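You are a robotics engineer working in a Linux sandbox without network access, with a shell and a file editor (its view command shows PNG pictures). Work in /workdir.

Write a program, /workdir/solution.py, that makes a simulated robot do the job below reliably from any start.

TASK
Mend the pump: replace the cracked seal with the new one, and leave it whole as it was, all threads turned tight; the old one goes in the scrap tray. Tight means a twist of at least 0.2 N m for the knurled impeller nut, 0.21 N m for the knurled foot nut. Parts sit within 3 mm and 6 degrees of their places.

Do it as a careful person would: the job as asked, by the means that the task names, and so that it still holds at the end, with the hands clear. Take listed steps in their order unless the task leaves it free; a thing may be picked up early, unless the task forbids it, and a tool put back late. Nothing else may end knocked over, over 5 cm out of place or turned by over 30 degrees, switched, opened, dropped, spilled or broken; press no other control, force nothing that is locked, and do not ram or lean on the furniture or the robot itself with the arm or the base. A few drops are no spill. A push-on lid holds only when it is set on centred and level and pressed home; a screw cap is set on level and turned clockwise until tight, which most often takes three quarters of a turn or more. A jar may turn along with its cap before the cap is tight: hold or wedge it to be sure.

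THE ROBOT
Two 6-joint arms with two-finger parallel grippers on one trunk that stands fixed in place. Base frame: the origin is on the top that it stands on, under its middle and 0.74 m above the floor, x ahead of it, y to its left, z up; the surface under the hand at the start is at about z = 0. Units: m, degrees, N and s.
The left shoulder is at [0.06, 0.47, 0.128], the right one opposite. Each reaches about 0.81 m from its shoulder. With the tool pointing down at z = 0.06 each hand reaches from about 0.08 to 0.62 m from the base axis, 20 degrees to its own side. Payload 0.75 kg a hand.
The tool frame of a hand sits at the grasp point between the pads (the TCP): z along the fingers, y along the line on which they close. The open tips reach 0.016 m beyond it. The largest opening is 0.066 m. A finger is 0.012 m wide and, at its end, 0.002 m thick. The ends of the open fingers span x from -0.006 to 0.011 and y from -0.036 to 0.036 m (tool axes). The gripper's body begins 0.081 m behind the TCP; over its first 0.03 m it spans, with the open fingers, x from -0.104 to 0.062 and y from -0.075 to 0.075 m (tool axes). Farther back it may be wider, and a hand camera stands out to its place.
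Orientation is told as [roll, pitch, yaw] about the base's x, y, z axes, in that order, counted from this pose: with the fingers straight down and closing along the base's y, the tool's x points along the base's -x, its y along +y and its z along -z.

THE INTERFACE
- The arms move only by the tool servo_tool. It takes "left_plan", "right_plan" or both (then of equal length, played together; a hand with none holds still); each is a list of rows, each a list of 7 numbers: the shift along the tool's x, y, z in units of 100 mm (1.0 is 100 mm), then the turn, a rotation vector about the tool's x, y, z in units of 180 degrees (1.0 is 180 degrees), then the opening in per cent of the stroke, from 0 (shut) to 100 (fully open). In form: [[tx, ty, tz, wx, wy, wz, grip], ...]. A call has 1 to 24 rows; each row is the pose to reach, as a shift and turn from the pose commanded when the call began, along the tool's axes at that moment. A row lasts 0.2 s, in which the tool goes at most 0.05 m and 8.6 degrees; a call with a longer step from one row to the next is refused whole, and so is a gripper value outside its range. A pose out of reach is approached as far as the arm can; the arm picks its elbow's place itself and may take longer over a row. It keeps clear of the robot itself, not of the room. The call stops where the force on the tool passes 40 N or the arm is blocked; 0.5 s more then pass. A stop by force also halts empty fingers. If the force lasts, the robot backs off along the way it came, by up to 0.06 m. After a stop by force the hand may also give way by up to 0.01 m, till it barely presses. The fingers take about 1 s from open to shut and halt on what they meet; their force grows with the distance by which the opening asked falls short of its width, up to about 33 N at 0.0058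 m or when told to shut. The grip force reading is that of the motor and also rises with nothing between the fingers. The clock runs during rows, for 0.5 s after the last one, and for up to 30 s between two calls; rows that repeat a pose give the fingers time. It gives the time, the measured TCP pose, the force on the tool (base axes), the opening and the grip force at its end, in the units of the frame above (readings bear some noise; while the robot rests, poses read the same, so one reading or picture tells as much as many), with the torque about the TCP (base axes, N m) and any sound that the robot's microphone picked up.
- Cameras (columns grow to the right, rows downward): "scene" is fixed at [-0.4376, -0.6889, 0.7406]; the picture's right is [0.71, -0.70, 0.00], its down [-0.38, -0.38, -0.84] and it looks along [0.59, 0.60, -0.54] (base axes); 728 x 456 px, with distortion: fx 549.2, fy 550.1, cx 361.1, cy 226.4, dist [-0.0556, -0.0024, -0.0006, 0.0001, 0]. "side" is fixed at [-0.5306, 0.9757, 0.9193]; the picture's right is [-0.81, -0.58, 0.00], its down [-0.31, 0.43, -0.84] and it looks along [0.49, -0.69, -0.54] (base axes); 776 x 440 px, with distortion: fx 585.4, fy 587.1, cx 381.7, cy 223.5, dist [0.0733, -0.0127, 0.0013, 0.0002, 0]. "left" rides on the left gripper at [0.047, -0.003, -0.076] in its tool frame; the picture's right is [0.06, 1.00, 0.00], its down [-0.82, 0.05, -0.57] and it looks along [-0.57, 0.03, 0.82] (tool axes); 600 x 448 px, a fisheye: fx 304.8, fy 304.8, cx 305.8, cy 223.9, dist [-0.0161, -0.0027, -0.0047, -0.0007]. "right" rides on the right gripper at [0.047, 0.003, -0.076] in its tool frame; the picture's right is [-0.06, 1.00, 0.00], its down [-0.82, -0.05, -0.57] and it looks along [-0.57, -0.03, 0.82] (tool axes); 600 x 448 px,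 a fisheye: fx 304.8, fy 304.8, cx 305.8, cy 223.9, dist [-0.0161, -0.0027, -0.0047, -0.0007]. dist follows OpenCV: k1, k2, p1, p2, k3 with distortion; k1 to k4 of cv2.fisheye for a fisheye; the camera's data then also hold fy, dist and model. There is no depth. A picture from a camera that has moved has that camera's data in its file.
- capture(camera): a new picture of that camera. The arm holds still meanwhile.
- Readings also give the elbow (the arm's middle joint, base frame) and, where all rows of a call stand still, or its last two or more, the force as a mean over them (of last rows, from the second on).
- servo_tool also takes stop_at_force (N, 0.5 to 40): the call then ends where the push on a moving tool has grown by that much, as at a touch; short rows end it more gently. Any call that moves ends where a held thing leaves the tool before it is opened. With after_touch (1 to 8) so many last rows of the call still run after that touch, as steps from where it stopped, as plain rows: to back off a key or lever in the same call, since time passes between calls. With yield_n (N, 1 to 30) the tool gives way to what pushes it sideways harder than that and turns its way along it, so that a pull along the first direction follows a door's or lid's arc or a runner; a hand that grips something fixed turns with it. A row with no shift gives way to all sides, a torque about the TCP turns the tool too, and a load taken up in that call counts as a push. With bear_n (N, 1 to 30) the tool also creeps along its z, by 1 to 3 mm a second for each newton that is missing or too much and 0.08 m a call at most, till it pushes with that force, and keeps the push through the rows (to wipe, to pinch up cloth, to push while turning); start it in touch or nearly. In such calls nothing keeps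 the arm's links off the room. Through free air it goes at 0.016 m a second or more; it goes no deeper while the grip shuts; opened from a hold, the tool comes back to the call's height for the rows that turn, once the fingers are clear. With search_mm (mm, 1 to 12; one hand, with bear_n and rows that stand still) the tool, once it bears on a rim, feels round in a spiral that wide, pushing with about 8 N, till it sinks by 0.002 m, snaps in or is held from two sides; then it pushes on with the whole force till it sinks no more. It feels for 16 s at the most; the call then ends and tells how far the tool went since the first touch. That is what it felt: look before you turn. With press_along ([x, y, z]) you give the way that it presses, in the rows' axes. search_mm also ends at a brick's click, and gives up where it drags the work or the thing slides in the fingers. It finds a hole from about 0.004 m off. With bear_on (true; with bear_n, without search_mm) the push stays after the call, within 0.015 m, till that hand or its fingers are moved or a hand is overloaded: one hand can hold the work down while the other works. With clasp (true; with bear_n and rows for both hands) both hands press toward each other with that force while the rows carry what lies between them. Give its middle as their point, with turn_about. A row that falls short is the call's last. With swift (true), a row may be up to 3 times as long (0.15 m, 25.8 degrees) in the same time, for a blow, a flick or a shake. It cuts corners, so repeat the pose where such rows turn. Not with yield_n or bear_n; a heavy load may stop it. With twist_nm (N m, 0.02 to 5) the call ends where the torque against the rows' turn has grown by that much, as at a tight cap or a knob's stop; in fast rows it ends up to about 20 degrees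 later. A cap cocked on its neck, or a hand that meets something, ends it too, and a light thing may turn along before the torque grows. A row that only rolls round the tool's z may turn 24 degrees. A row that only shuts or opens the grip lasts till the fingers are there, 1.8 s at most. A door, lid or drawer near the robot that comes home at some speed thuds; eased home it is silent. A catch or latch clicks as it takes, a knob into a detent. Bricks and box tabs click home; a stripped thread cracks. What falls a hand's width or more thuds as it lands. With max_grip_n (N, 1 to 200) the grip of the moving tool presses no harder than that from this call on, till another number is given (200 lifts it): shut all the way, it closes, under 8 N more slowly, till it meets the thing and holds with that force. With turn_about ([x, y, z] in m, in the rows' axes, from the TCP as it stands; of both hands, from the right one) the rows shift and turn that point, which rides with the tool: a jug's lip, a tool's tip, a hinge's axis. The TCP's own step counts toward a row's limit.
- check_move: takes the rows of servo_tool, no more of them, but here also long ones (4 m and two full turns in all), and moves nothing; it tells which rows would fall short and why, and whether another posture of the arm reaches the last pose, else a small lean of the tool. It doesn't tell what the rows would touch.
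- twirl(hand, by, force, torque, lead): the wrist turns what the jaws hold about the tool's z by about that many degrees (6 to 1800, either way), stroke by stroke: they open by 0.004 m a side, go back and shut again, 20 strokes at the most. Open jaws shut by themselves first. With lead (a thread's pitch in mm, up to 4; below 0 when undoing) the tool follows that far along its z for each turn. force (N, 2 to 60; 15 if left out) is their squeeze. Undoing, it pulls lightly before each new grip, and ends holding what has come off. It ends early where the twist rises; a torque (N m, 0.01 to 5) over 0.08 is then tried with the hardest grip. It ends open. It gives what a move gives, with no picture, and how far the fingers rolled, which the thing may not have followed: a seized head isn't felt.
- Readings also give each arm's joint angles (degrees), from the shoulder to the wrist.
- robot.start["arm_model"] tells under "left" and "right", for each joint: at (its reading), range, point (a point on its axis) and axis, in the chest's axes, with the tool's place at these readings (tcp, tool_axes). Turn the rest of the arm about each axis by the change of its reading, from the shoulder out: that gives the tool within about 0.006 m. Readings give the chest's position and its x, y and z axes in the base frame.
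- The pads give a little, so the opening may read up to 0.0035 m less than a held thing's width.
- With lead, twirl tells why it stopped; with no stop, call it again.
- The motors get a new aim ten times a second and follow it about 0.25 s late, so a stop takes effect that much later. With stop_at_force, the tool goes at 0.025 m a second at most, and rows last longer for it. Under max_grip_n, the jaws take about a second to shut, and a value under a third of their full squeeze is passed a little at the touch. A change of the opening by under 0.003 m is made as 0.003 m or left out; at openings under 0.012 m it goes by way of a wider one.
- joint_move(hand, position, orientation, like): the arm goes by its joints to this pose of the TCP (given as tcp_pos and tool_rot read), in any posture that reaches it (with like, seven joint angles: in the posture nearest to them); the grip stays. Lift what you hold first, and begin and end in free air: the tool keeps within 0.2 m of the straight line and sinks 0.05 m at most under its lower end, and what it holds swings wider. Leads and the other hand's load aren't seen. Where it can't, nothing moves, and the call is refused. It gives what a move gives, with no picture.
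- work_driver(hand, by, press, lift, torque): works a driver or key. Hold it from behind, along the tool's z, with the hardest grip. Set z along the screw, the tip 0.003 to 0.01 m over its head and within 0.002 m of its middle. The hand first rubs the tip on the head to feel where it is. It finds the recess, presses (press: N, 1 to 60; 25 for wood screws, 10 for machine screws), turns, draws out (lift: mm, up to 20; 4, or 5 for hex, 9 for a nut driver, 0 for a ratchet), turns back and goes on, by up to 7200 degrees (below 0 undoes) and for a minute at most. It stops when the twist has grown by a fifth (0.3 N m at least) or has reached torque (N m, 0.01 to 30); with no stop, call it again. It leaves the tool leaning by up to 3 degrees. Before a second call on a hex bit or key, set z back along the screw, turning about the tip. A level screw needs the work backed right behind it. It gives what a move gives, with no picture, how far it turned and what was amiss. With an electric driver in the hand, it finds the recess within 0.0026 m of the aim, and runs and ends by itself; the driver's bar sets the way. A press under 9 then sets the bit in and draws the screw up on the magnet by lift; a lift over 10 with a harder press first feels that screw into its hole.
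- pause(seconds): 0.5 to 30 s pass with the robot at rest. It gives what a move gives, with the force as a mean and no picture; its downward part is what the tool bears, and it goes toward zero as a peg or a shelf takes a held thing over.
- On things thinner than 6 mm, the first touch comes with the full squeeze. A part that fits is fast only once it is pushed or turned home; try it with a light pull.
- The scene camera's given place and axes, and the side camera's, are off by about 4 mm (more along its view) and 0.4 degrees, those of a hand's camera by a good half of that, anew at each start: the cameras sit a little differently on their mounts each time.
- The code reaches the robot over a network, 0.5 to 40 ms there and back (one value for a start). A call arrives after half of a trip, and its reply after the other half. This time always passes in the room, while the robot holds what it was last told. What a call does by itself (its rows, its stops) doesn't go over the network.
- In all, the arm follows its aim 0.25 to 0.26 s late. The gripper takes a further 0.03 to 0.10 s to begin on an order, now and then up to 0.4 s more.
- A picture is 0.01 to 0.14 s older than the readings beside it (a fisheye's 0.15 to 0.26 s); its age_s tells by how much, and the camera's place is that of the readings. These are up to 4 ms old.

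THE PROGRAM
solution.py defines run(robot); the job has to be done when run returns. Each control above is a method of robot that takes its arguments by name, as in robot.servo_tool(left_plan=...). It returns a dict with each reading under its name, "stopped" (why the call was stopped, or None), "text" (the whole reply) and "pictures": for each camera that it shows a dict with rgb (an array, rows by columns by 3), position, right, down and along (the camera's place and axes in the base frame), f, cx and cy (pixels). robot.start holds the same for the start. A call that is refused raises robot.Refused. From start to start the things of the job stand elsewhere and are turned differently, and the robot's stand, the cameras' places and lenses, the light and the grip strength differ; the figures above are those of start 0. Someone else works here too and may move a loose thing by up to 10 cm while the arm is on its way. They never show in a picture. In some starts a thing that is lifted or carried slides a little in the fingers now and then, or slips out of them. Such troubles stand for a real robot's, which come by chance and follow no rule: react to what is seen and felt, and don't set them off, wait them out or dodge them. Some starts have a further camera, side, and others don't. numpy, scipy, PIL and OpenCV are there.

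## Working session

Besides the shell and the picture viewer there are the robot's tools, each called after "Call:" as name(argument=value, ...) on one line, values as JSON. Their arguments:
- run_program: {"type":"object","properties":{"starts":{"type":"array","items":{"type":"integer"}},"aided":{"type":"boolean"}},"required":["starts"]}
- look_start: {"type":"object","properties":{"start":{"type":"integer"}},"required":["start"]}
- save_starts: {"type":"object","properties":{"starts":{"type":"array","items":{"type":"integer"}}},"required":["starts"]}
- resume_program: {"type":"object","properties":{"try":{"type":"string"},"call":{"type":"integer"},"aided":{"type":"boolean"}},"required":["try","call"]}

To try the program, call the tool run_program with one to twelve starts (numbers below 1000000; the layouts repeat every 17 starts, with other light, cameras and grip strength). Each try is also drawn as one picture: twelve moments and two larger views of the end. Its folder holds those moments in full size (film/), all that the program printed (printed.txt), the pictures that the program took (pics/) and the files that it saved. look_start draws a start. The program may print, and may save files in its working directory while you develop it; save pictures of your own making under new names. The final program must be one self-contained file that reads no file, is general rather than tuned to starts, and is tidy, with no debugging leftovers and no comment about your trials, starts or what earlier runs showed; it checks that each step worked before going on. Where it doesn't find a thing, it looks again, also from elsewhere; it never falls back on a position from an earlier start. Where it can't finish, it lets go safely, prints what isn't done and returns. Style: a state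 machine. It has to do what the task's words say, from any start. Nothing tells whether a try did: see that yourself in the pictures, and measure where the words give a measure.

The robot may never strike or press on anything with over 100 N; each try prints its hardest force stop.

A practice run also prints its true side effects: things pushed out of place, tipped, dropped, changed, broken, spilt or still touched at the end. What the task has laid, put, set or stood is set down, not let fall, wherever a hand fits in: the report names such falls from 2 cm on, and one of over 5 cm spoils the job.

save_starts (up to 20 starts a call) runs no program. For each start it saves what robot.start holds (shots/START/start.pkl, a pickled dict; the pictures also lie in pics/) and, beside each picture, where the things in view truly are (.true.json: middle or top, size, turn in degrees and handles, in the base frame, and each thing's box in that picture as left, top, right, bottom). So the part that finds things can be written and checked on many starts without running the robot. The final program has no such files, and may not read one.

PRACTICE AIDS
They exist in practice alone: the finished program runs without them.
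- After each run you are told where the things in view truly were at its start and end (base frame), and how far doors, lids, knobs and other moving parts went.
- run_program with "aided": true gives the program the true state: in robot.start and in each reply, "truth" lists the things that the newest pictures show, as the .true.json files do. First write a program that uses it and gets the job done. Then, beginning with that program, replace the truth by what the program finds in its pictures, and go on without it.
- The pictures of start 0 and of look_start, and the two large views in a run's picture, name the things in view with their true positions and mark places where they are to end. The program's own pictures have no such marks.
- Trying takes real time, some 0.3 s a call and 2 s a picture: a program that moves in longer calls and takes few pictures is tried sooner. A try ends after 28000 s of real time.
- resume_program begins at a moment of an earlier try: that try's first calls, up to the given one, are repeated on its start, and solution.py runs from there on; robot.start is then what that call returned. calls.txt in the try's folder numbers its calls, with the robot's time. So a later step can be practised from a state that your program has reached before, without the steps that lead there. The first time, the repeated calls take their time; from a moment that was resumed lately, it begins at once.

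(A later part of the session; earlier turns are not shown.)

```bash
cd /workdir && wc src/*.py && cat mk.sh && cat src/50_job.py
```

```text
  201   994  8219 src/10_geometry.py
  177  1398  9521 src/15_parts.py
  229  1575 12566 src/20_vision.py
  316  2122 17162 src/30_arm.py
  414  3093 24100 src/40_bench.py
  574  2705 25359 src/50_job.py
 1911 11887 96927 total
#!/bin/bash
# usage: mk.sh [python lines...]  -> development build with the harness;  mk.sh final -> clean build
cd /workdir
if [ "$1" = final ]; then cat src/*.py > solution.py; else ( cat src/*.py; for l in "$@"; do echo "$l"; done; cat harness.py ) > solution.py; fi
python3 -c "import ast;ast.parse(open('solution.py').read())" && wc -l solution.py


# ---------------------------------------------------------------- the job

LEAD_OF_THREAD = 1.25 * MM
LOOK_HEIGHT = 0.048  # a hand stops this far over the bench, above the tallest part, to look
GUARD = 28           # the push at which a descent into the parts' level is stopped


class State(Enum):
    SURVEY = auto()
    CHOOSE = auto()
    SEARCH = auto()
    UNSCREW = auto()
    LIFT_OFF = auto()
    FETCH = auto()
    DELIVER = auto()
    PARK = auto()
    SCRAP = auto()
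    FIT = auto()
    SCREW_DOWN = auto()
    TIGHTEN = auto()
    CHECK = auto()
    RECOVER = auto()
    GIVE_UP = auto()
    WITHDRAW = auto()
    DONE = auto()


PATIENCE = {State.SURVEY: 4, State.UNSCREW: 5, State.SEARCH: 8, State.FETCH: 20, State.CHOOSE: 99, State.DELIVER: 99}


class Job:
    """The state machine. Each state is the method of its name, and gives the next state."""

    def __init__(self, robot):
        self.robot = robot
        self.arms = [Arm(robot, side) for side in ("left", "right")]
        self.rests = {arm: arm.nearest(pointing_down((0.3, arm.shoulder[1], max(arm.tool[2, 3], 0.32)), 0))
                      for arm in self.arms}
        self.bench = Bench(self.arms)
        self.arm, self.part, self.hold = self.arms[0], None, None
        self.state, self.visits, self.bumps = State.SURVEY, Counter(), 0

    def step(self):
        state = self.state
        self.visits[state, self.part] += 1
        try:
            if self.visits[state, self.part] > PATIENCE.get(state, 12) or state is State.CHOOSE and self.bumps > 8:
                self.state = State.GIVE_UP
            else:
                self.state = getattr(self, state.name.lower())()
        except (Trouble, Bump, self.robot.Refused) as trouble:
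            print(f"{state.name.lower()}: {trouble}")
            self.bumps += isinstance(trouble, Bump)
            self.state = {State.GIVE_UP: State.WITHDRAW, State.WITHDRAW: State.DONE}.get(state, State.RECOVER)

    # -- small steps

    @property
    def holding(self):
        return self.part is not None and self.part.spot is Spot.HAND

    def load(self):
        """The held part as a solid, if there is one."""
        return [(self.part.shape, self.arm.tool @ self.hold)] if self.holding else []

    def use(self, arm):
        if arm is not self.arm:
            self.travel(self.rests[self.arm])
            self.arm = arm

    def travel(self, goal):
        load = carry(self.hold, self.part.shape.cloud) if self.holding else None
        for waypoint in self.bench.route(self.arm, goal, load):
            self.arm.move(waypoint)
            if self.holding:
                self.feel_grip()

    def rise(self, height):
        if self.arm.tool[2, 3] < 0.3:
            self.arm.push(self.arm.nearest(shift(z=height) @ self.arm.tool))

    def look(self):
        view = self.arm.look()
        if self.holding:
            self.part.pose = self.arm.tool @ self.hold
        return view

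    def look_at(self, target, distance, rolls=(0, 60, -60, 120, -120)):
        """A picture of the target from the first of these wrist rolls that is free, or None."""
        load = carry(self.hold, self.part.shape.cloud) if self.holding else None
        for rolled in rolls:
            tool = self.bench.vantage(self.arm, target, distance, rolled * DEG, load)
            if tool is not None:
                self.travel(tool)
                return self.look()
        return None

    def take_bearings(self, view, but=None):
        """Correct the arm's pose from the pump in this view."""
        hiding = self.load() + ([but.solid] if but else [])
        if not any(self.arm.learn_place(view, self.bench.landmarks(but), hiding + ROBOT, wide) for wide in (False, True)):
            raise Trouble("the pump does not look as it should")

    def feel_grip(self):
        if self.arm.opening < self.part.width / 3:
            raise Trouble(f"the {self.part.name} has left the fingers")

    def see_grip(self, view):
        """Find how the part lies in the fingers, where it may have slid."""
        tool = self.arm.tool
        held, pinch = [(self.part.shape, tool @ self.hold)], tool @ shift(z=PINCH_DEPTH)
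        turn = 1.5 * self.part.eared
        fit = view.fit(held, pinch, spread([1.2, 0.7, 1.2], [0.7, 1.5, turn]), search=8)
        slides = [np.array([0, 0, depth * MM, 0, tilt * DEG, 0]) for depth in (0, 4, 8) for tilt in (0, 8, -8, 16, -16)]
        slid = view.fit(held, pinch, spread([4, 0.8, 5], [1, 10, 2 * turn]), guesses=slides, search=22)
        if slid.support > fit.support + 0.12:
            fit = slid
        if fit.support > self.part.plain - 0.15:
            self.part.pose = fit.motion @ tool @ self.hold
            self.hold = inverse(tool) @ self.part.pose

    def take(self, tool, **bounds):
        """Shut the fingers on the part with the tool at this pose."""
        self.arm.settle(tool, **bounds)
        self.hold = inverse(self.arm.tool) @ self.part.pose
        self.hold[1, 3] = 0
        self.arm.set_opening(0)
        if abs(self.arm.opening - self.part.width) > 3.5 * MM:
            raise Trouble(f"the fingers do not close on the {self.part.name}")
        self.part.sought = None

    def let_go(self):
        self.arm.set_opening(self.part.width + FINGER_ROOM)

    def reach_over(self, rolled):
        """Bring the open hand over a part on the pump; the tool's pose for taking it."""
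        part = self.part
        self.use(self.bench.fitter(part))
        self.let_go()
        yaw = wrap(self.arm.bearing(part.pose[:3, 3]) - rolled - yaw_of(part.pose))
        part.hand_yaw = np.sign(yaw) * 90 * DEG if part.eared else yaw
        tool = grasp(part, part.pose, part.hand_yaw)
        self.travel(shift(z=max(0.025, 0.172 - tool[2, 3])) @ tool)
        self.take_bearings(self.arm.look())
        return tool

    def grip_nut(self, rolled, off_centre=0.0):
        """Take a fresh grip on the nut, with the wrist rolled back to this angle."""
        arm, place = self.arm, self.part.pose[:3, 3]
        if arm.grip == 0:
            self.let_go()
        if abs(rolled - arm.rolled) > 5 * DEG:
            arm.roll(rolled - arm.rolled)
        self.take(grasp(self.part, upright(place), yaw_of(arm.tool)) @ shift(x=-off_centre), across=1.2 * MM,
                  along=1.5 * MM, turn=2 * DEG, tries=4)

    def turn_nut(self, angle, **options):
        """Turn the held nut along its thread; how far it went."""
        before = self.arm.rolled
        self.arm.roll(angle, LEAD_OF_THREAD, **options)
        turned = self.arm.rolled - before
        self.part.pose = shift(z=-LEAD_OF_THREAD * turned / (2 * np.pi)) @ self.part.pose
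        self.part.pose[2, 3] = max(self.part.pose[2, 3], self.part.seat[2, 3])
        self.feel_grip()
        return turned

    def nut_is_free(self):
        """Pull lightly: a nut that is off its thread comes along."""
        return self.arm.push(shift(z=0.006) @ self.arm.tool) > -0.003

    def twist(self):
        self.arm.wait()
        return self.arm.torque[2]

    def peer(self, target, distance, attempt):
        """A picture of a place, with the nearer hand if both are free and from a side that varies; or None."""
        with suppress(Trouble):
            if not self.holding:
                self.use(min(self.arms, key=lambda arm: arm.span(target) - 0.12 * (arm is self.arm)))
                self.arm.set_opening(STROKE)
            return self.look_at(target, distance, np.roll([0, 90, -90, 150, -45, 45], -attempt))
        return None

    def locate(self, part, looks):
        """Look for a lost part, outward from where it last was, till two views agree on it; whether they do."""
        bench, seat = self.bench, self.bench.pump @ part.seat
        part.home = False
        if part.sought is None:
            perches = bench.perches(part)
            part.sought = perches, np.exp(-apart(perches[:, :2], part.pose[:2, 3]) / 0.1)
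            for attempt in range(2 * (apart(part.pose[:2, 3], seat[:2, 3]) < 0.05)):
                view = self.peer(part.middle(seat), 0.08, attempt)
                seen = view and bench.on_pin(view, part)
                if seen is not None:
                    part.pose, part.spot = seen, Spot.PUMP
                    return True
        perches, chance = part.sought
        nearness = np.exp(-cdist(perches, perches, "sqeuclidean") / 0.04 ** 2)
        for attempt in range(looks):
            best = np.argmax(nearness @ chance / np.sqrt(nearness.sum(1)))
            chance *= 1 - 0.5 * nearness[best]
            view = self.peer(perches[best], 0.15, attempt)
            if view is None:
                continue
            chance[bench.shown(view, part, perches)] *= 0.15
            for place in bench.find(view, part, perches, part.rests)[:2]:
                closer = self.peer(part.middle(place), 0.08, attempt + 1)
                nearby = perches[apart(perches, part.middle(place)) < 0.04]
                for seen in [] if closer is None else bench.find(closer, part, nearby, part.rests):
                    part.pose, part.spot, part.hand_yaw = seen, Spot.BENCH, None
                    return True
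        return False

    def watch(self, view):
        """See that the parts that were laid down near the hand are still there."""
        for part in self.bench.parts:
            if part.spot is Spot.BENCH and part is not self.part and self.bench.gone(view, part):
                part.spot = Spot.UNKNOWN
                self.locate(part, 5)
                raise Trouble(f"the {part.name} is not where it was")

    def set_down(self, place):
        """Stand the held part on something, by touch, and see that it stays there."""
        arm, part = self.arm, self.part
        part.tried.append((arm, place @ inverse(self.hold)))
        self.travel(shift(z=LOOK_HEIGHT) @ place @ inverse(self.hold))
        view = self.look()
        self.see_grip(view)
        self.watch(view)
        tool = place @ inverse(self.hold)
        arm.move(shift(z=0.009) @ tool, stop_at_force=GUARD)
        arm.settle(shift(z=0.007) @ tool, across=2 * MM, along=3 * MM, tries=2)
        if not arm.lower(shift(z=-0.016) @ tool) or arm.tool[2, 3] > tool[2, 3] + 0.009:
            raise Trouble(f"the {part.name} does not come to rest where it should")
        self.let_go()
        part.pose, part.spot, part.tried = part.at_rest(arm.tool @ self.hold), Spot.BENCH, []
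        self.rise(0.045)
        seen = self.bench.sight(self.look(), part, part.pose, 0.012)
        if seen is None:
            part.spot = Spot.UNKNOWN
        else:
            part.pose, part.hand_yaw = seen, yaw_of(inverse(seen) @ arm.tool)

    def overview(self):
        """Learn how the camera sits on the hand; views of the bench from high up, the last from the rest."""
        arm, views = self.arm, []
        place = np.array([0.22, 0.4 * arm.shoulder[1], self.rests[arm][2, 3]])
        arm.move(arm.nearest(pointing_down(place, arm.bearing(place))))
        for opening in (STROKE / 2, STROKE):
            arm.set_opening(opening)
            arm.learn_seat()
        views.append(arm.look())
        arm.move(self.rests[arm])
        return [*views, arm.look()]

    def calibrate(self):
        """Learn the arm's true pose from views of the pump; those views."""
        arm, views = self.arm, []
        for rolled, distance, x, y in ((0, 0.14, 0, 0), (-80, 0.11, 0.04, 0.05), (-150, 0.09, 0.03, -0.05),
                                       (0, 0.08, 0, 0.07), (80, 0.11, -0.03, -0.05), (150, 0.09, 0, 0.03)):
            view = self.look_at(carry(self.bench.pump, (x, y, 0.15)), distance, [rolled])
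            if view and arm.learn_place(view, self.bench.landmarks(), ROBOT, wide=len(views) < 3):
                views.append(view)
        if len(views) < 3:
            raise Trouble(f"the {arm.side} hand does not get a good view of the pump")
        return views

    def refind(self, place, marks, shape, at, target):
        """The pose of the tray or the leaflet, from a close look where it was last seen."""
        view = self.look_at(carry(place, target), 0.16)
        if view is None:
            return place
        found, score = match([view], marks, around(place[:3, 3], 0.14))
        if score < 0.25:
            return None
        turns = [np.r_[np.zeros(5), turn * DEG] for turn in range(-14, 15, 2)]
        fits = [(view.fit([(shape, near @ at)], near, spread([10, 10, 1.5], [0.3, 0.3, 8]),
                          self.bench.landmarks() + self.load(), turns, 20), near) for near in (place, found)]
        fit, near = max(fits, key=lambda pair: pair[0].support)
        found = fit.motion @ near if fit.support > 0.55 else found
        return upright((*found[:2, 3], 0), yaw_of(found))

    def refind_tray(self):
        found = self.refind(self.bench.tray, TRAY_MARKS, TRAY, np.eye(4), (0, 0, 0.03))
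        if found is None:
            self.bench.tray = match(self.room_views(), TRAY_MARKS, GROUND)[0]
            raise Trouble("the scrap tray is not where it was")
        self.bench.tray = found

    def room_views(self):
        return [View(self.robot.capture(camera=name)["pictures"][name])
                for name in self.robot.start["pictures"] if name not in ("left", "right")]

    # -- the states

    def survey(self):
        """Find the pump, the tray and the leaflet, and calibrate both arms on the pump."""
        bench, views = self.bench, self.room_views()
        for self.arm in self.arms:
            self.arm.move(self.rests[self.arm])
        for self.arm in self.arms:
            views += self.overview()
        pump, score = match(views, PUMP_MARKS, GROUND)
        if score < 0.5:
            raise Trouble("the pump is not in sight")
        bench.place_pump(pump)
        bench.tray = match(views, TRAY_MARKS, GROUND)[0]
        bench.leaflet = match(views, LEAFLET_MARKS, GROUND)[0]
        near, far = sorted(self.arms, key=lambda arm: arm.span(pump[:3, 3]))
        self.arm, close_views = near, []
        for arm in (near, far):
            self.use(arm)
            close_views += self.calibrate()
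            if arm is near:
                motion = arm.shed_stand()
                bench.place_pump(motion @ bench.pump)
                for view in close_views:
                    view.pose, view.hand = motion @ view.pose, motion @ view.hand
            if arm is min(self.arms, key=lambda arm: arm.span(bench.leaflet[:3, 3])):
                bench.leaflet = self.refind(bench.leaflet, LEAFLET_MARKS, LEAFLET_BOARD, LEAFLET_LEAN, (0, -0.1, 0.1))
            if arm is min(self.arms, key=lambda arm: arm.span(bench.tray[:3, 3])):
                self.refind_tray()
        seal = bench.new_seal
        seal.pose, perches = bench.pump, bench.perches(seal)
        for place in chain(*(bench.find(view, seal, perches[perches[:, 2] < 0.01], [0]) for view in close_views)):
            if tilt_of(place) < DEG:
                seal.pose, seal.spot = place, Spot.BENCH
                break
        return State.CHOOSE

    def choose(self):
        """Pick the part to deal with next: any that is lost or astray, then down the stack and up again."""
        bench = self.bench
        for self.part in bench.parts:
            if self.part.spot is Spot.UNKNOWN:
                return State.SEARCH
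        if bench.handover is None:
            bench.handover = bench.berth(bench.old_seal, self.arms)
        for self.part in bench.parts:
            if bench.astray(self.part):
                return State.FETCH
        if bench.old_seal.spot is Spot.PUMP:
            self.part = bench.mounted()[-1]
            return State.UNSCREW if self.part.tight else State.LIFT_OFF
        self.part = bench.due if bench.scrapped else bench.old_seal
        if self.part is None:
            return State.WITHDRAW
        if self.part.spot is Spot.BENCH:
            return State.FETCH
        return State.SCREW_DOWN if self.part.tight else State.LIFT_OFF

    def search(self):
        if self.locate(self.part, 30):
            return State.CHOOSE
        print(f"search: the {self.part.name} is nowhere to be seen")
        return State.GIVE_UP

    def unscrew(self):
        """Turn a nut off its thread, stroke by stroke."""
        part = self.part
        self.reach_over(STROKE_TURN / 2)
        part.home = False
        for _ in range(16):
            self.grip_nut(STROKE_TURN / 2)
            broken = 0.0
            if part.pose[2, 3] < part.seat[2, 3] + 0.5 * MM:
                broken = self.turn_nut(-35 * DEG)
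                if self.twist() < -0.2:
                    continue
            self.turn_nut(-STROKE_TURN - broken)
            if part.pose[2, 3] > part.seat[2, 3] + THREAD_START - 1.2 * MM and self.nut_is_free():
                part.spot = Spot.HAND
                self.rise(0.012)
                self.feel_grip()
                return State.DELIVER
            part.pose[2, 3] = min(part.pose[2, 3], part.seat[2, 3] + THREAD_START)
        raise Trouble(f"the {part.name} does not come off")

    def lift_off(self):
        """Draw a part straight up off its pin."""
        part = self.part
        self.take(self.reach_over(0.0))
        part.spot, part.home = Spot.HAND, False
        self.arm.push(shift(z=part.entry + 0.01) @ self.bench.pump @ part.seat @ inverse(self.hold))
        self.feel_grip()
        return State.DELIVER

    def fetch(self):
        """Take a part up from the bench, with the arm that will need it if that one has a good grasp."""
        bench, part = self.bench, self.part
        found = bench.taker(part, part.pose)
        if found is None:
            part.spot, part.tried = Spot.UNKNOWN, part.tried + [(None, part.pose)]
            raise Trouble(f"no hand gets at the {part.name}")
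        (arm, tool), planned_for = found, part.pose
        self.use(arm)
        part.tried.append((self.arm, tool))
        self.let_go()
        self.travel(shift(z=LOOK_HEIGHT) @ tool)
        for doubt, height in ((0.022, 0.022), (0.005, 0.003)):
            view = self.look()
            seen = bench.sight(view, part, part.pose, doubt)
            if seen is None:
                part.spot = Spot.UNKNOWN
                raise Trouble(f"the {part.name} is not where it was")
            tool, part.pose = seen @ inverse(part.pose) @ tool, seen
            change = difference(seen, planned_for)
            if np.linalg.norm(change[:2]) > 0.01 or np.linalg.norm(change[3:]) > 20 * DEG:
                part.tried.pop()
                return State.FETCH
            self.watch(view)
            self.arm.move(shift(z=height) @ tool, stop_at_force=GUARD)
        self.take(tool)
        part.spot, part.tried = Spot.HAND, []
        self.rise(0.025)
        self.feel_grip()
        return State.DELIVER

    def deliver(self):
        """Decide where the held part goes; one that this hand cannot bring there is put down for a fresh grasp."""
        bench, part = self.bench, self.part
        if part is bench.old_seal:
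            return State.PARK if bench.tray_berth(self.arm, self.hold) is None else State.SCRAP
        if part is not bench.due or bench.seating(self.arm, part, self.hold) is None:
            return State.PARK
        return State.FIT

    def park(self):
        bench, part = self.bench, self.part
        needy = bench.deliverer(part)
        self.set_down(bench.berth_leaving_room(part, [self.arm] + [needy] * (needy is not self.arm), self.hold))
        return State.CHOOSE

    def scrap(self):
        self.refind_tray()
        place = self.bench.tray_berth(self.arm, self.hold)
        if place is None:
            return State.PARK
        self.set_down(place)
        self.refind_tray()
        return State.CHOOSE

    def fit(self):
        """Line the held part up over its pin by sight, and lower it by touch."""
        arm, part = self.arm, self.part
        seat = self.bench.seating(arm, part, self.hold)

        def above(height):
            return shift(z=height) @ seat @ inverse(self.hold)

        self.travel(above(part.entry + 0.016))
        for gap in (0.008, 0.003):
            view = self.look()
            self.see_grip(view)
            if self.bench.seating(arm, part, self.hold) is None:
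                raise Trouble(f"the {part.name} has slid in the fingers")
            self.take_bearings(view)
            arm.settle(above(part.entry + gap), across=0.3 * MM if gap < 0.005 else MM, along=1.8 * MM)
        if part.tight:
            arm.lower(above(0.0))
        else:
            if arm.lower(above(part.entry - 0.008)) or arm.lower(above(0.008), step=7 * MM):
                raise Trouble(f"the {part.name} misses its pin")
            arm.lower(above(-0.01))
        place = arm.tool @ self.hold
        if place[2, 3] - seat[2, 3] > (THREAD_START if part.tight else 0) + 0.0035:
            raise Trouble(f"the {part.name} does not go down")
        part.pose, part.spot = seat, Spot.PUMP
        if part.tight:
            part.pose = shift(z=THREAD_START) @ seat
            return State.SCREW_DOWN
        return State.CHECK

    def screw_down(self):
        """Start a nut on its thread under a light push, and run it down till it bears."""
        arm, part = self.arm, self.part
        if arm.grip > 0:
            self.reach_over(-STROKE_TURN / 2)
            self.grip_nut(-STROKE_TURN / 2)
            arm.lower(shift(z=-0.007) @ arm.tool)
        turned = self.turn_nut(STROKE_TURN, twist_nm=0.15)
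        if not arm.stopped and self.nut_is_free():
            part.spot = Spot.HAND
            raise Trouble(f"the {part.name} does not catch its thread")
        while not arm.stopped:
            if turned > 9 * 2 * np.pi:
                raise Trouble(f"the {part.name} does not come to bear")
            self.grip_nut(-STROKE_TURN / 2)
            turned += self.turn_nut(STROKE_TURN, twist_nm=0.15)
        return State.TIGHTEN

    def tighten(self):
        """Turn the nut on in small steps till the twist is well over what it needs."""
        arm, part = self.arm, self.part
        self.let_go()
        arm.roll(-40 * DEG - arm.rolled)
        arm.roll(8 * DEG, 0)
        friction, peak = self.twist(), 0.0
        for reserve in (1.35, 1.3, 1.2, 1.1):
            self.grip_nut(-32 * DEG, off_centre=2 * MM)
            for _ in range(10):
                self.turn_nut(3 * DEG)
                peak = max(peak, arm.torque[2] - friction)
                if peak > 1.55 * part.tight:
                    break
            if peak > reserve * part.tight:
                print(f"{part.name}: tightened to {peak:.2f} N m")
                return State.CHECK
        raise Trouble(f"the {part.name} takes only {peak:.2f} N m")

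    def check(self):
        """Let go, and see that the part sits in its place."""
        part = self.part
        self.let_go()
        self.rise(max(0.03, 0.18 - self.arm.tool[2, 3]))
        view = self.arm.look()
        self.take_bearings(view, but=part)
        fit = view.fit([part.solid], part.pose, spread([1, 1, 3], [2, 2, 2 * part.eared]), self.bench.landmarks(part),
                       [np.array([0, 0, height * MM, 0, 0, 0]) for height in (0, 4, 8)], 5)
        part.pose = fit.motion @ part.pose
        seat = self.bench.pump @ part.seat
        if fit.support < part.plain - 0.2 or np.linalg.norm(part.pose[:3, 3] - seat[:3, 3]) > 0.003:
            raise Trouble(f"the {part.name} does not sit in its place")
        part.pose, part.home = upright((*part.pose[:2, 3], seat[2, 3]), yaw_of(part.pose)), True
        return State.CHOOSE

    def recover(self):
        """Get the hand free, with the part if it still has it."""
        arm, part = self.arm, self.part
        arm.wait()
        if self.bench.new_seal.pose is None:
            arm.move(arm.nearest(shift(z=self.rests[arm][2, 3] - arm.tool[2, 3]) @ arm.tool))
            arm.move(self.rests[arm])
            return State.SURVEY
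        if self.holding and arm.opening > part.width / 3:
            place, seat = arm.tool @ self.hold, self.bench.pump @ part.seat
            on_pin = np.linalg.norm(place[:2, 3] - seat[:2, 3]) < 0.02
            self.rise(max((seat[2, 3] + part.entry + 0.012 - place[2, 3]) * on_pin, 0.012))
            return State.DELIVER
        if part is not None and arm.grip == 0:
            if arm.opening < part.width - 3.5 * MM:
                part.pose, part.spot = arm.tool @ self.hold, Spot.UNKNOWN
            self.let_go()
        self.rise(0.03)
        return State.CHOOSE

    def give_up(self):
        if self.holding:
            self.recover()
        if self.holding:
            self.park()
        return State.WITHDRAW

    def withdraw(self):
        if self.arm.grip == 0 and not self.holding:
            self.let_go()
        if self.bench.pump is not None:
            self.travel(self.rests[self.arm])
        return State.DONE

    def undone(self):
        bench = self.bench
        return ["the cracked seal is not in the scrap tray"] * (not bench.scrapped) + [
            f"the {part.name} is not {'tight' if part.tight else 'seated'} in its place"
            for part in bench.stack if part.spot is not Spot.PUMP or not part.home]


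def run(robot):
    job = Job(robot)
    while job.state is not State.DONE:
        job.step()
    print("Not done: " + "; ".join(job.undone()) if job.undone() else "The pump is mended.")
```

```bash
cd /workdir && cat src/40_bench.py
```

```text
# ---------------------------------------------------------------- the bench

MARGIN = 0.018       # free space kept round an arm on its way
FINGER_ROOM = 0.014  # how much wider than a part the fingers open for it
PINCH_DEPTH = 0.012  # from the TCP to the middle of what the pads hold
PAD_MIDDLE = 0.0025  # how far beside the wrist's axis the pads have their middle
FINGER_TIPS = np.array([(-1.5, 0, 16.5), (8.4, 0, 17.5)]) * MM
LEAN_LIMITS = np.array([-45, 36]) * DEG  # beyond these the palm comes too near the bench
TRAY_FLOOR = 0.008
STROKE_TURN = 320 * DEG
THREAD_START = 7.5 * MM
ELBOW_ROOM = Shape(tubes=[(0, 0, 0, 14, 28, 0)])
GROUND = (PLAN[..., 0] > -0.06) & (PLAN[..., 0] < 0.75) & (np.abs(PLAN[..., 1]) < 0.6)


def around(place, distance):
    return np.linalg.norm(PLAN - place[:2], axis=-1) < distance


def grasp(part, place, yaw, pitch=0.0):
    """The tool's pose on a part that lies at this place; yaw and pitch are counted on the part."""
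    aside = PAD_MIDDLE * (pitch != 0 or not part.tight)
    tool = place @ pointing_down((0, 0, part.pinch), yaw, pitch) @ shift(-aside, 0, -PINCH_DEPTH)
    return shift(z=max(part.floor(place) + 2.5 * MM - carry(tool, FINGER_TIPS)[:, 2].min(), 0)) @ tool


def leaning(part, pitch):
    """The tilt at which a part held at this pitch is stood down, and the tilt to which it then drops."""
    for rest, slack in np.array([(0, part.topple), (90, 15), (180, 180)]) * DEG:
        tilt = np.clip(pitch - np.sign(pitch) * rest, *LEAN_LIMITS) - pitch
        if abs(abs(tilt) - rest) < slack:
            return tilt, rest


def stance(part, hold):
    """How a held part is stood down by a hand that heads along x: on its foot, else on its side or its head."""
    tool = inverse(hold)
    tilt, _ = leaning(part, pitch_of(tool))
    return part.lying(np.zeros(3), rotation((0, tilt, 0)) @ rotation((0, 0, -yaw_of(tool))))


def end_face(view, part, place):
    """Which end of the part faces the camera, and which end it looks like: 1 the top, -1 the foot, 0 unclear.

    A seal's top is white, and a nut's top has no hole.
    """
    eye = carry(inverse(place), view.pose[:3, 3]) - (0, 0, part.height / 2)
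    end = np.sign(eye[2])
    circle = np.array([(np.cos(angle), np.sin(angle), 0) for angle in np.arange(16) * np.pi / 8])
    ring = carry(place, (0.0105 if part.shape is SEAL else 0.0045) * circle + (0, 0, part.height * (end > 0)))
    if abs(eye[2]) < 0.35 * np.linalg.norm(eye) or view.shows(ring).mean() < 0.8:
        return 0, 0
    if part.shape is SEAL:
        colour, beside = view.colour_at(ring), view.colour_at(part.middle(place) + 0.03 * circle)
        top = colour.min() > 0.75 * colour.max() and colour.sum() > 0.9 * beside.sum()
    else:
        pixels = view.project(ring)
        outward = pixels - pixels.mean(0)
        top = np.median(view.edges_near(pixels, outward / np.linalg.norm(outward, axis=1)[:, None], 3)[1]) < 0.4
    return end, 1 if top else -1


class Bench:
    """Where everything is, and plans that keep an arm clear of it."""

    def __init__(self, arms):
        self.arms = arms
        self.pump = self.tray = self.leaflet = self.handover = None
        self.new_seal, *others = stack()
        self.old_seal = replace(stack()[0], name="cracked seal", rests=(0, 90), hues=(None, 30))
        self.new_seal.spot = Spot.UNKNOWN
        self.stack = [self.new_seal, *others]
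        self.parts = [self.old_seal, *self.stack]

    def place_pump(self, place):
        self.pump = place
        for part in self.mounted():
            part.pose = place @ part.seat

    def mounted(self):
        return [part for part in self.parts if part.spot is Spot.PUMP]

    @property
    def scrapped(self):
        seal = self.old_seal
        return seal.spot is Spot.BENCH and np.all(np.abs(carry(inverse(self.tray), seal.middle(seal.pose)))
                                                  < (0.085, 0.058, 0.035))

    @property
    def due(self):
        """The part that is to go on the pump next, if any."""
        left = [part for part in self.stack if part.spot is not Spot.PUMP or not part.home]
        return left[0] if left and self.scrapped else None

    def astray(self, part):
        """Whether a loose part lies on its side, on its head or on top of something."""
        return (part.spot is Spot.BENCH and not (part is self.old_seal and self.scrapped)
                and (tilt_of(part.pose) > 30 * DEG or part.floor(part.pose) > 0.016))

    def landmarks(self, but=None):
        """What shows of the pump as it now is."""
        things = [(BODY, self.pump)] + [part.solid for part in self.mounted() if part is not but]
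        return things + [(VOLUTE, self.pump)] * all(part.shape is not PLATE for part in self.mounted())

    def solids(self, but=None):
        things = [(BODY, self.pump), (LEAD, self.pump), *ROBOT]
        if self.tray is not None:
            things += [(TRAY, self.tray)]
        if self.leaflet is not None:
            things += [(LEAFLET_FOOT, self.leaflet), (LEAFLET_BOARD, self.leaflet @ LEAFLET_LEAN)]
        return things + [part.solid for part in self.parts
                         if part is not but and part.spot not in (Spot.HAND, Spot.UNKNOWN)]

    def hiders(self, but):
        return self.solids(but) + [part.solid for part in self.parts if part.spot is Spot.HAND]

    def fitter(self, part):
        """The arm that works at a part's seat; where both are as near, the one by the tray changes the seal."""
        seat = (self.pump @ part.seat)[:3, 3]
        liking = 0.05 if part.shape is SEAL else -0.05
        return min(self.arms, key=lambda arm: arm.span(seat) + liking * arm.span(self.tray[:3, 3]))

    def deliverer(self, part):
        """The arm that brings a part to where it is to end."""
        if part is self.old_seal:
            return min(self.arms, key=lambda arm: arm.span(self.tray[:3, 3]))
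        return self.fitter(part)

    def clearance(self, arm, tools, opening, load=None, but=None):
        """The least free space round the arm and the points that it carries, at each tool pose."""
        balls = arm.balls(tools, opening)
        above_top = (balls[..., 2] - balls[..., 3])[:, 2 * len(FINGER_BALLS):].min(1)
        if load is not None:
            points = load @ tools[:, :3, :3].transpose(0, 2, 1) + tools[:, None, :3, 3]
            balls = np.hstack([balls, np.pad(points, ((0, 0), (0, 0), (0, 1)))])
        return np.minimum(room(balls.reshape(-1, 4), self.solids(but)).reshape(len(tools), -1).min(1), above_top)

    def route(self, arm, goal, load=None):
        """Poses that take the tool up, across and down to the goal, no higher than is needed."""
        start = arm.tool
        if arm.angles_for(goal) is None:
            raise Trouble(f"the {arm.side} arm does not reach {np.round(goal[:3, 3], 3)}")

        def least(first, last):
            """The least free space on the straight way between two tool poses."""
            ends = [arm.angles if tool is start else arm.angles_for(tool) for tool in (first, last)]
            if ends[0] is None or ends[1] is None:
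                return -1.0
            count = int(np.linalg.norm((last - first)[:3, 3]) / 0.015 + abs(ends[1] - ends[0]).max() / (12 * DEG)) + 2
            turns = rotation((0, 0, arm.errors[15])) @ arm.turns(*ends + arm.errors[:6], count)
            tools = np.array([*map(pose, turns, np.linspace(first[:3, 3], last[:3, 3], count))])
            if any(arm.angles_for(tool, spare=DEG) is None for tool in tools[3:-3:4]):
                return -1.0
            return self.clearance(arm, tools, arm.opening, load).min()

        def raised(tool, height, at_foot):
            """The tool pose lifted to this height, and how much less room it has on the way than at the foot."""
            if height < tool[2, 3] + 0.005:
                return tool, 0.0
            top = arm.nearest(shift(z=height - tool[2, 3]) @ tool)
            return top, max(at_foot - 3 * MM - least(tool, top), 0)

        at_start, at_goal = (min(least(tool, tool), MARGIN) for tool in (start, goal))
        if np.linalg.norm((goal - start)[:2, 3]) < 0.015 and least(start, goal) > min(at_start, at_goal) - MM:
            return [goal]
        best, way = -np.inf, None
        for height in np.arange(0.09, 0.36, 0.02):
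            (first, lack), (last, more) = raised(start, height, at_start), raised(goal, height, at_goal)
            free = min(least(first, last), MARGIN - lack, MARGIN - more)
            if free > best + MM:
                best, way = free, [first] * (first is not start) + [last] * (last is not goal) + [goal]
            if free >= MARGIN - MM:
                break
        if best < 4 * MM:
            raise Trouble(f"the {arm.side} arm has no free way to {np.round(goal[:3, 3], 3)}")
        return way

    def vantage(self, arm, target, distance, rolled=0.0, load=None):
        """A free tool pose that points at the target, as nearly from above as the arm can; or None."""
        for lean, farther in product(np.array([0, 15, 30, -15, 45]) * DEG, (0, 0.04, 0.08)):
            tool = (pointing_down(target, arm.bearing(target), -lean) @ upright((0, 0, -distance - farther), rolled)
                    @ shift(x=0.2 * distance))
            if (arm.reaches(tool) and self.clearance(arm, tool[None], STROKE, load)[0] > MARGIN + 5 * MM
                    and arm.angles_for(tool) is not None):
                return tool
        return None

    def best_grasp(self, arm, part, place):
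        """The best tool pose for taking a part that lies at this place, and its merit; or None."""
        yaws, pitches = np.transpose([*product((90, -90) if part.eared else range(0, 360, 10), range(-180, 180, 10))]) * DEG
        tools = np.array([grasp(part, place, yaw, pitch) for yaw, pitch in zip(yaws, pitches)])
        above, cant = shift(z=0.05) @ tools, np.abs(tools[:, 2, 1])
        rolled = np.abs(wrap(arm.bearing(place[:3, 3]) - np.array([*map(yaw_of, tools)])))
        tilts, rests = np.abs([leaning(part, pitch) for pitch in pitches]).T
        merit = -(0.018 * np.minimum(np.abs(pitches), 60 * DEG) + 0.002 * (pitches != 0) + 0.008 * rests
                  + 0.015 * np.abs(tilts - rests) + 0.004 * tools[:, 2, 2] + 0.001 * rolled + 0.03 * cant)
        if part.hand_yaw is not None:
            merit -= 0.003 * np.minimum(np.abs(wrap(yaws - part.hand_yaw)), 1)
        for tool in (tool for by, tool in part.tried if by is arm):
            merit -= 0.004 + 0.012 * np.exp(-((tools - tool) ** 2).sum((1, 2)) / 0.5)
        chosen = np.flatnonzero((tools[:, 2, 2] < -0.6) & (cant < 0.45) & (rolled < 165 * DEG)
                                & arm.reaches(tools) & arm.reaches(above))
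        if not len(chosen):
            return None
        opening = part.width + FINGER_ROOM
        free = np.minimum(*[self.clearance(arm, at[chosen], opening, but=part) for at in (tools, above)])
        merit = merit[chosen] + np.minimum(free, 0.006) + np.minimum(free, 0.014)
        rim = carry(inverse(self.pump) @ place, part.shape.cloud)
        for index in np.argsort(-merit):
            tool = tools[chosen[index]]
            eye = (inverse(self.pump) @ shift(z=0.03) @ tool @ arm.seat)[:3, 3]
            if free[index] > MM and BODY.hides(eye, rim).mean() < 0.3 and arm.angles_for(tool) is not None:
                return tool, merit[index]
        return None

    def _placings(self, arm, part, hold, cell, least):
        """The poses, at one place, in which this arm can set a part down with that much free space round it."""
        turns = np.array([0, 30, -30, 60, -60, 90, -90, 120, -120, 150, -150]) * DEG
        places = np.array([upright(cell, arm.bearing(cell) + turn) for turn in turns]) @ stance(part, hold)
        tools = places @ inverse(hold)
        free = np.minimum(*[self.clearance(arm, shift(z=height) @ tools, part.width + FINGER_ROOM, but=part)
                            for height in (0.015, 0.1)])
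        return (place for place in places[arm.reaches(shift(z=0.06) @ tools) & (free > least)]
                if arm.angles_for(place @ inverse(hold)) is not None)

    def taker(self, part, place):
        """The arm that had best take a part from this place, and its tool's pose; or None."""
        grasps = {arm: found for arm in self.arms if (found := self.best_grasp(arm, part, place))}
        liking = 0.012 if tilt_of(place) < 30 * DEG else 0.003
        arm = max(grasps, key=lambda arm: grasps[arm][1] + liking * (arm is self.deliverer(part)), default=None)
        return arm and (arm, grasps[arm][0])

    def _can_right(self, part, place):
        """Whether a part will be taken from here so as to be turned a quarter nearer to its foot."""
        found = self.taker(part, place)
        return found and tilt_of(part.at_rest(stance(part, inverse(found[1]) @ place))) < tilt_of(place) - 60 * DEG

    def berth(self, part, arms, hold=None, taken=(), margins=(0.03, 0.014)):
        """A pose on the bench, near the pump, at which the first arm can set a part down and all can take it up."""
        level = inverse(grasp(part, np.eye(4), 90 * DEG))
        hold = level if hold is None else hold
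        on_foot = tilt_of(part.at_rest(stance(part, hold))) < DEG
        may_roll = tilt_of(stance(part, hold)) > 10 * DEG
        arms, every = (arms, 2) if on_foot else (arms[:1], 4)
        cells = at_height(PLAN[::every, ::every].reshape(-1, 2), 0.0)
        spans = np.array([arm.span(cells) for arm in arms])
        cost = (np.linalg.norm(cells - self.pump[:3, 3], axis=1) + 3 * np.maximum(spans.max(0) - 0.48, 0)
                + 2 * np.maximum(0.12 - cells[:, 0], 0) + 1.5 * np.maximum(0.26 - spans.min(0), 0))
        for _, tool in part.tried:
            cost += np.linalg.norm(cells[:, :2] - tool[:2, 3], axis=1) < part.radius + 0.03
        solids = [*self.solids(part), *taken]
        gaps = room(as_balls(cells + (0, 0, 0.003), part.shape.bounds[1][0]), solids, 0.05)
        usable = ((cells[:, 0] > part.radius - 0.055 + 0.08 * may_roll) & (np.abs(cells[:, 1]) < 0.55 - part.radius)
                  & (spans.min(0) > 0.24 - 0.06 * on_foot) & (spans.max(0) < 0.56))
        for_fingers = 0.012 * (part.radius < 0.03)
        choices = sorted((cost[index] - 7 * least, least, index) for least in margins
                         for index in np.flatnonzero(usable & (gaps > least + for_fingers)))
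        second_best = None
        for _, least, index in choices:
            if all(next(self._placings(arm, part, level, cells[index], least), None) is not None for arm in arms[1:]):
                for place in self._placings(arms[0], part, hold, cells[index], least):
                    if room(as_balls(carry(place, part.shape.cloud)), solids).min() > least:
                        if on_foot or self._can_right(part, part.at_rest(place)):
                            return place
                        second_best = place if second_best is None else second_best
        if second_best is None:
            raise Trouble(f"there is no room on the bench for the {part.name}")
        return second_best

    def berth_leaving_room(self, part, arms, hold):
        """A berth that leaves room for the larger parts still to come off, and for the change of seals."""
        kept = [(ELBOW_ROOM, place) for place in (self.new_seal.pose, self.handover) if part.shape is not SEAL]
        larger = [other for other in sorted(self.mounted(), key=lambda other: -other.radius)
                  if other.radius > max(part.radius, 0.03) and self.old_seal.spot is Spot.PUMP]
        for margins in ((0.03, 0.014), (0.014,)):
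            taken = list(kept)
            with suppress(Trouble):
                for other in larger:
                    taken.append((other.shape, self.berth(other, [self.fitter(other)], None, taken, margins)))
                return self.berth(part, arms, hold, taken, margins)
        return self.berth(part, arms, hold, margins=(0.014, 0.008))

    def tray_berth(self, arm, hold):
        """A pose on the tray's floor at which this arm can set the held seal down, or None."""
        for x, y in sorted(product((0, 0.02, -0.02, 0.04, -0.04), (0, 0.015, -0.015)), key=np.linalg.norm):
            for place in self._placings(arm, self.old_seal, hold, carry(self.tray, (x, y, TRAY_FLOOR)), 0.016):
                return place
        return None

    def seating(self, arm, part, hold):
        """The pose on the pump to which this arm can bring the held part, turned as it was if it can; or None."""
        seat = self.pump @ part.seat
        ahead = arm.bearing(seat[:3, 3]) - yaw_of(seat @ inverse(hold))
        if np.pi - tilt_of(hold) > (6 if part.tight else 15) * DEG or abs(arm.opening - part.width) > 3.5 * MM:
            return None
        if part.tight and np.hypot(*hold[:2, 3]) > 3 * MM:
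            return None
        if part.tight:
            turns = [ahead + STROKE_TURN / 2]
        elif part.eared:
            turns = [0, np.pi]
        else:
            turns = [0] * int(abs(wrap(ahead)) < 120 * DEG) + [ahead + turn * DEG for turn in (0, 45, -45, 90, -90, 135, -135)]
        for turn in turns:
            place = seat @ upright((0, 0, 0), turn)
            tools = np.array([shift(z=height) @ place @ inverse(hold) for height in (0, part.entry + 0.016)])
            if (arm.reaches(tools).all() and all(arm.angles_for(tool) is not None for tool in tools)
                    and self.clearance(arm, shift(z=0.008) @ tools, part.width + FINGER_ROOM, but=part).min() > 0):
                return place
        return None

    # -- finding things

    def _fit_near(self, view, part, near, doubt, askew=0.5):
        """Fit a part that lies within about doubt of the pose near, and may tilt by askew degrees."""
        frame = shift(*part.middle(near))
        scale = view.focal[0] / np.linalg.norm(frame[:3, 3] - view.pose[:3, 3])
        headed = part.eared or np.sin(tilt_of(near)) > 0.5
        turns = np.arange(-4, 5) * min(doubt / 0.12, 20 * DEG) if headed else [0]
        return view.fit([(part.shape, near)], frame, spread([doubt / MM / 2] * 2 + [3], [askew, askew, 20 * headed]),
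                        self.hiders(part), [np.r_[np.zeros(5), turn] for turn in turns], int(doubt * scale) + 2)

    def _sighting(self, view, part, near, doubt):
        """How much better than is needed the part shows within about doubt of the pose near; and its pose there."""
        best, place = -1.0, near
        for reach, askew, handicap in ((doubt, 0.5, 0), (min(doubt, 0.005), 0.5, 0.03), (doubt, 7, 0.06)):
            fit = self._fit_near(view, part, near, reach, askew)
            merit = min(fit.support, fit.weakest + 0.2) - part.plain
            if merit - handicap > best and abs(fit.twist[2]) < 0.009 and fit.count > 0.3 * len(part.shape.points):
                best, place = merit, fit.motion @ near
            if best > 0.1:
                break
        if abs(tilt_of(part.at_rest(place)) - tilt_of(place)) < 8 * DEG:
            place = part.at_rest(place)
        end, look = end_face(view, part, place)
        if part is self.old_seal and look > 0:
            return -1.0, place
        return best, part.flipped(place) if 180 in part.rests and end != look else place

    def sight(self, view, part, near, doubt):
        """The pose of a part that lies within about doubt of the pose near, or None."""
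        merit, place = self._sighting(view, part, near, doubt)
        return place if merit >= 0 else None

    def gone(self, view, part):
        """Whether a view shows well the place where a part was left, and the part is not there."""
        if np.linalg.norm(part.pose[:3, 3] - view.pose[:3, 3]) > 0.24:
            return False
        fit = self._fit_near(view, part, part.pose, 0.01)
        return fit.count > 0.4 * len(part.shape.points) and fit.support < 0.6 * part.plain

    def on_pin(self, view, part):
        """The pose of a part that has dropped back on its own pin, at whatever height it has stuck; or None."""
        found = []
        for height in np.arange(0, part.entry + MM, 0.004):
            expected = shift(z=height) @ self.pump @ part.seat
            merit, place = self._sighting(view, part, expected, 0.004)
            off = apart(place[:3, 3], expected[:3, 3])
            if merit > -0.1 and off < 0.005 and tilt_of(place) < 10 * DEG and self._has_colour(view, part, place):
                found.append((off + 0.1 * height - 0.02 * merit, expected))
        return min(found, key=lambda sighting: sighting[0])[1] if found else None

    def perches(self, part):
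        """Points on the bench, and on top of what stands on it, where the part may lie."""
        cells = PLAN[::5, ::5][GROUND[::5, ::5]]
        columns = np.stack([at_height(cells, height) for height in np.arange(MM, 0.16, 2 * MM)], 1)
        free = room(as_balls(columns.reshape(-1, 3)), self.solids(part), MM).reshape(columns.shape[:2]) > 0
        tops = columns[free & ~np.pad(free, ((0, 0), (1, 0)))[:, :-1]] - (0, 0, MM)
        return tops[room(as_balls(tops), [(LEAFLET_BOARD, self.leaflet @ LEAFLET_LEAN), *ROBOT]) > 0.008]

    def shown(self, view, part, perches):
        middles = perches + (0, 0, part.height / 2)
        return view.shows(middles, self.hiders(part)) & (np.linalg.norm(middles - view.pose[:3, 3], axis=1) < 0.3)

    def find(self, view, part, perches, rests):
        """The poses, likeliest first, at which the part seems to lie near one of these points at one of these tilts."""
        busy = view.sample(cv2.GaussianBlur(view.busy, (0, 0), 12), view.project(perches + (0, 0, part.height / 2)))
        hiders, guesses = self.hiders(part), []
        for perch, rest in product(perches[(busy > 0.03) & self.shown(view, part, perches)], rests):
            turns = range(-84, 90, 12) if part.eared else range(0, 360, 18) if rest % 180 else [0]
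            places = [part.lying(perch, rotation((0, 0, yaw_of(part.pose) + turn * DEG)) @ rotation((0, rest * DEG, 0)))
                      for turn in turns]
            (score, motion), place = max(((view.agreement((part.shape, place), hiders, 0.015), place) for place in places),
                                         key=lambda trial: trial[0][0])
            if score > 0.25:
                guesses.append((score - 0.3 * self._clutter(view, part, motion @ place), motion @ place))
        found = []
        for _, guess in sorted(guesses, key=lambda guess: -guess[0])[:24]:
            if sum(apart(part.middle(guess), tool[:3, 3]) < 0.03 for _, tool in part.tried) < 3:
                merit, place = self._sighting(view, part, guess, 0.005)
                merit += part.plain - np.interp(self._clutter(view, part, place), (0, 0.3), (0.55, 0.78))
                if merit >= 0 and self._has_room(part, place) and self._has_colour(view, part, place):
                    found.append((merit, place))
        found = [place for _, place in sorted(found, key=lambda sighting: -sighting[0])]
        return [place for index, place in enumerate(found)
                if all(apart(part.middle(place), part.middle(better)) > 0.03 for better in found[:index])]

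    def _clutter(self, view, part, place):
        """The share of a part's outline that has something else than the bare bench close behind it."""
        _, pixels, normals = view.outline([(part.shape, place)], self.hiders(part))
        behind = view.on_level(np.vstack([pixels + 5 * normals, pixels - 5 * normals]), 0.0)
        return np.sum(~view.shows(behind, self.hiders(part))) / (len(behind) + 1)

    def _has_room(self, part, place):
        return np.mean(room(as_balls(part.core(place)), self.solids(part)) < -0.5 * MM) < 0.15

    def _has_colour(self, view, part, place):
        shown = part.core(place)[view.shows(part.core(place), self.hiders(part))]
        if not len(shown):
            return False
        hue, saturation, _ = cv2.cvtColor(np.float32([[view.colour_at(shown) / 255]]), cv2.COLOR_RGB2HSV)[0, 0]
        return any(saturation < 0.3 if its is None else saturation > 0.22 and abs(hue - its) < 15 for its in part.hues)
```

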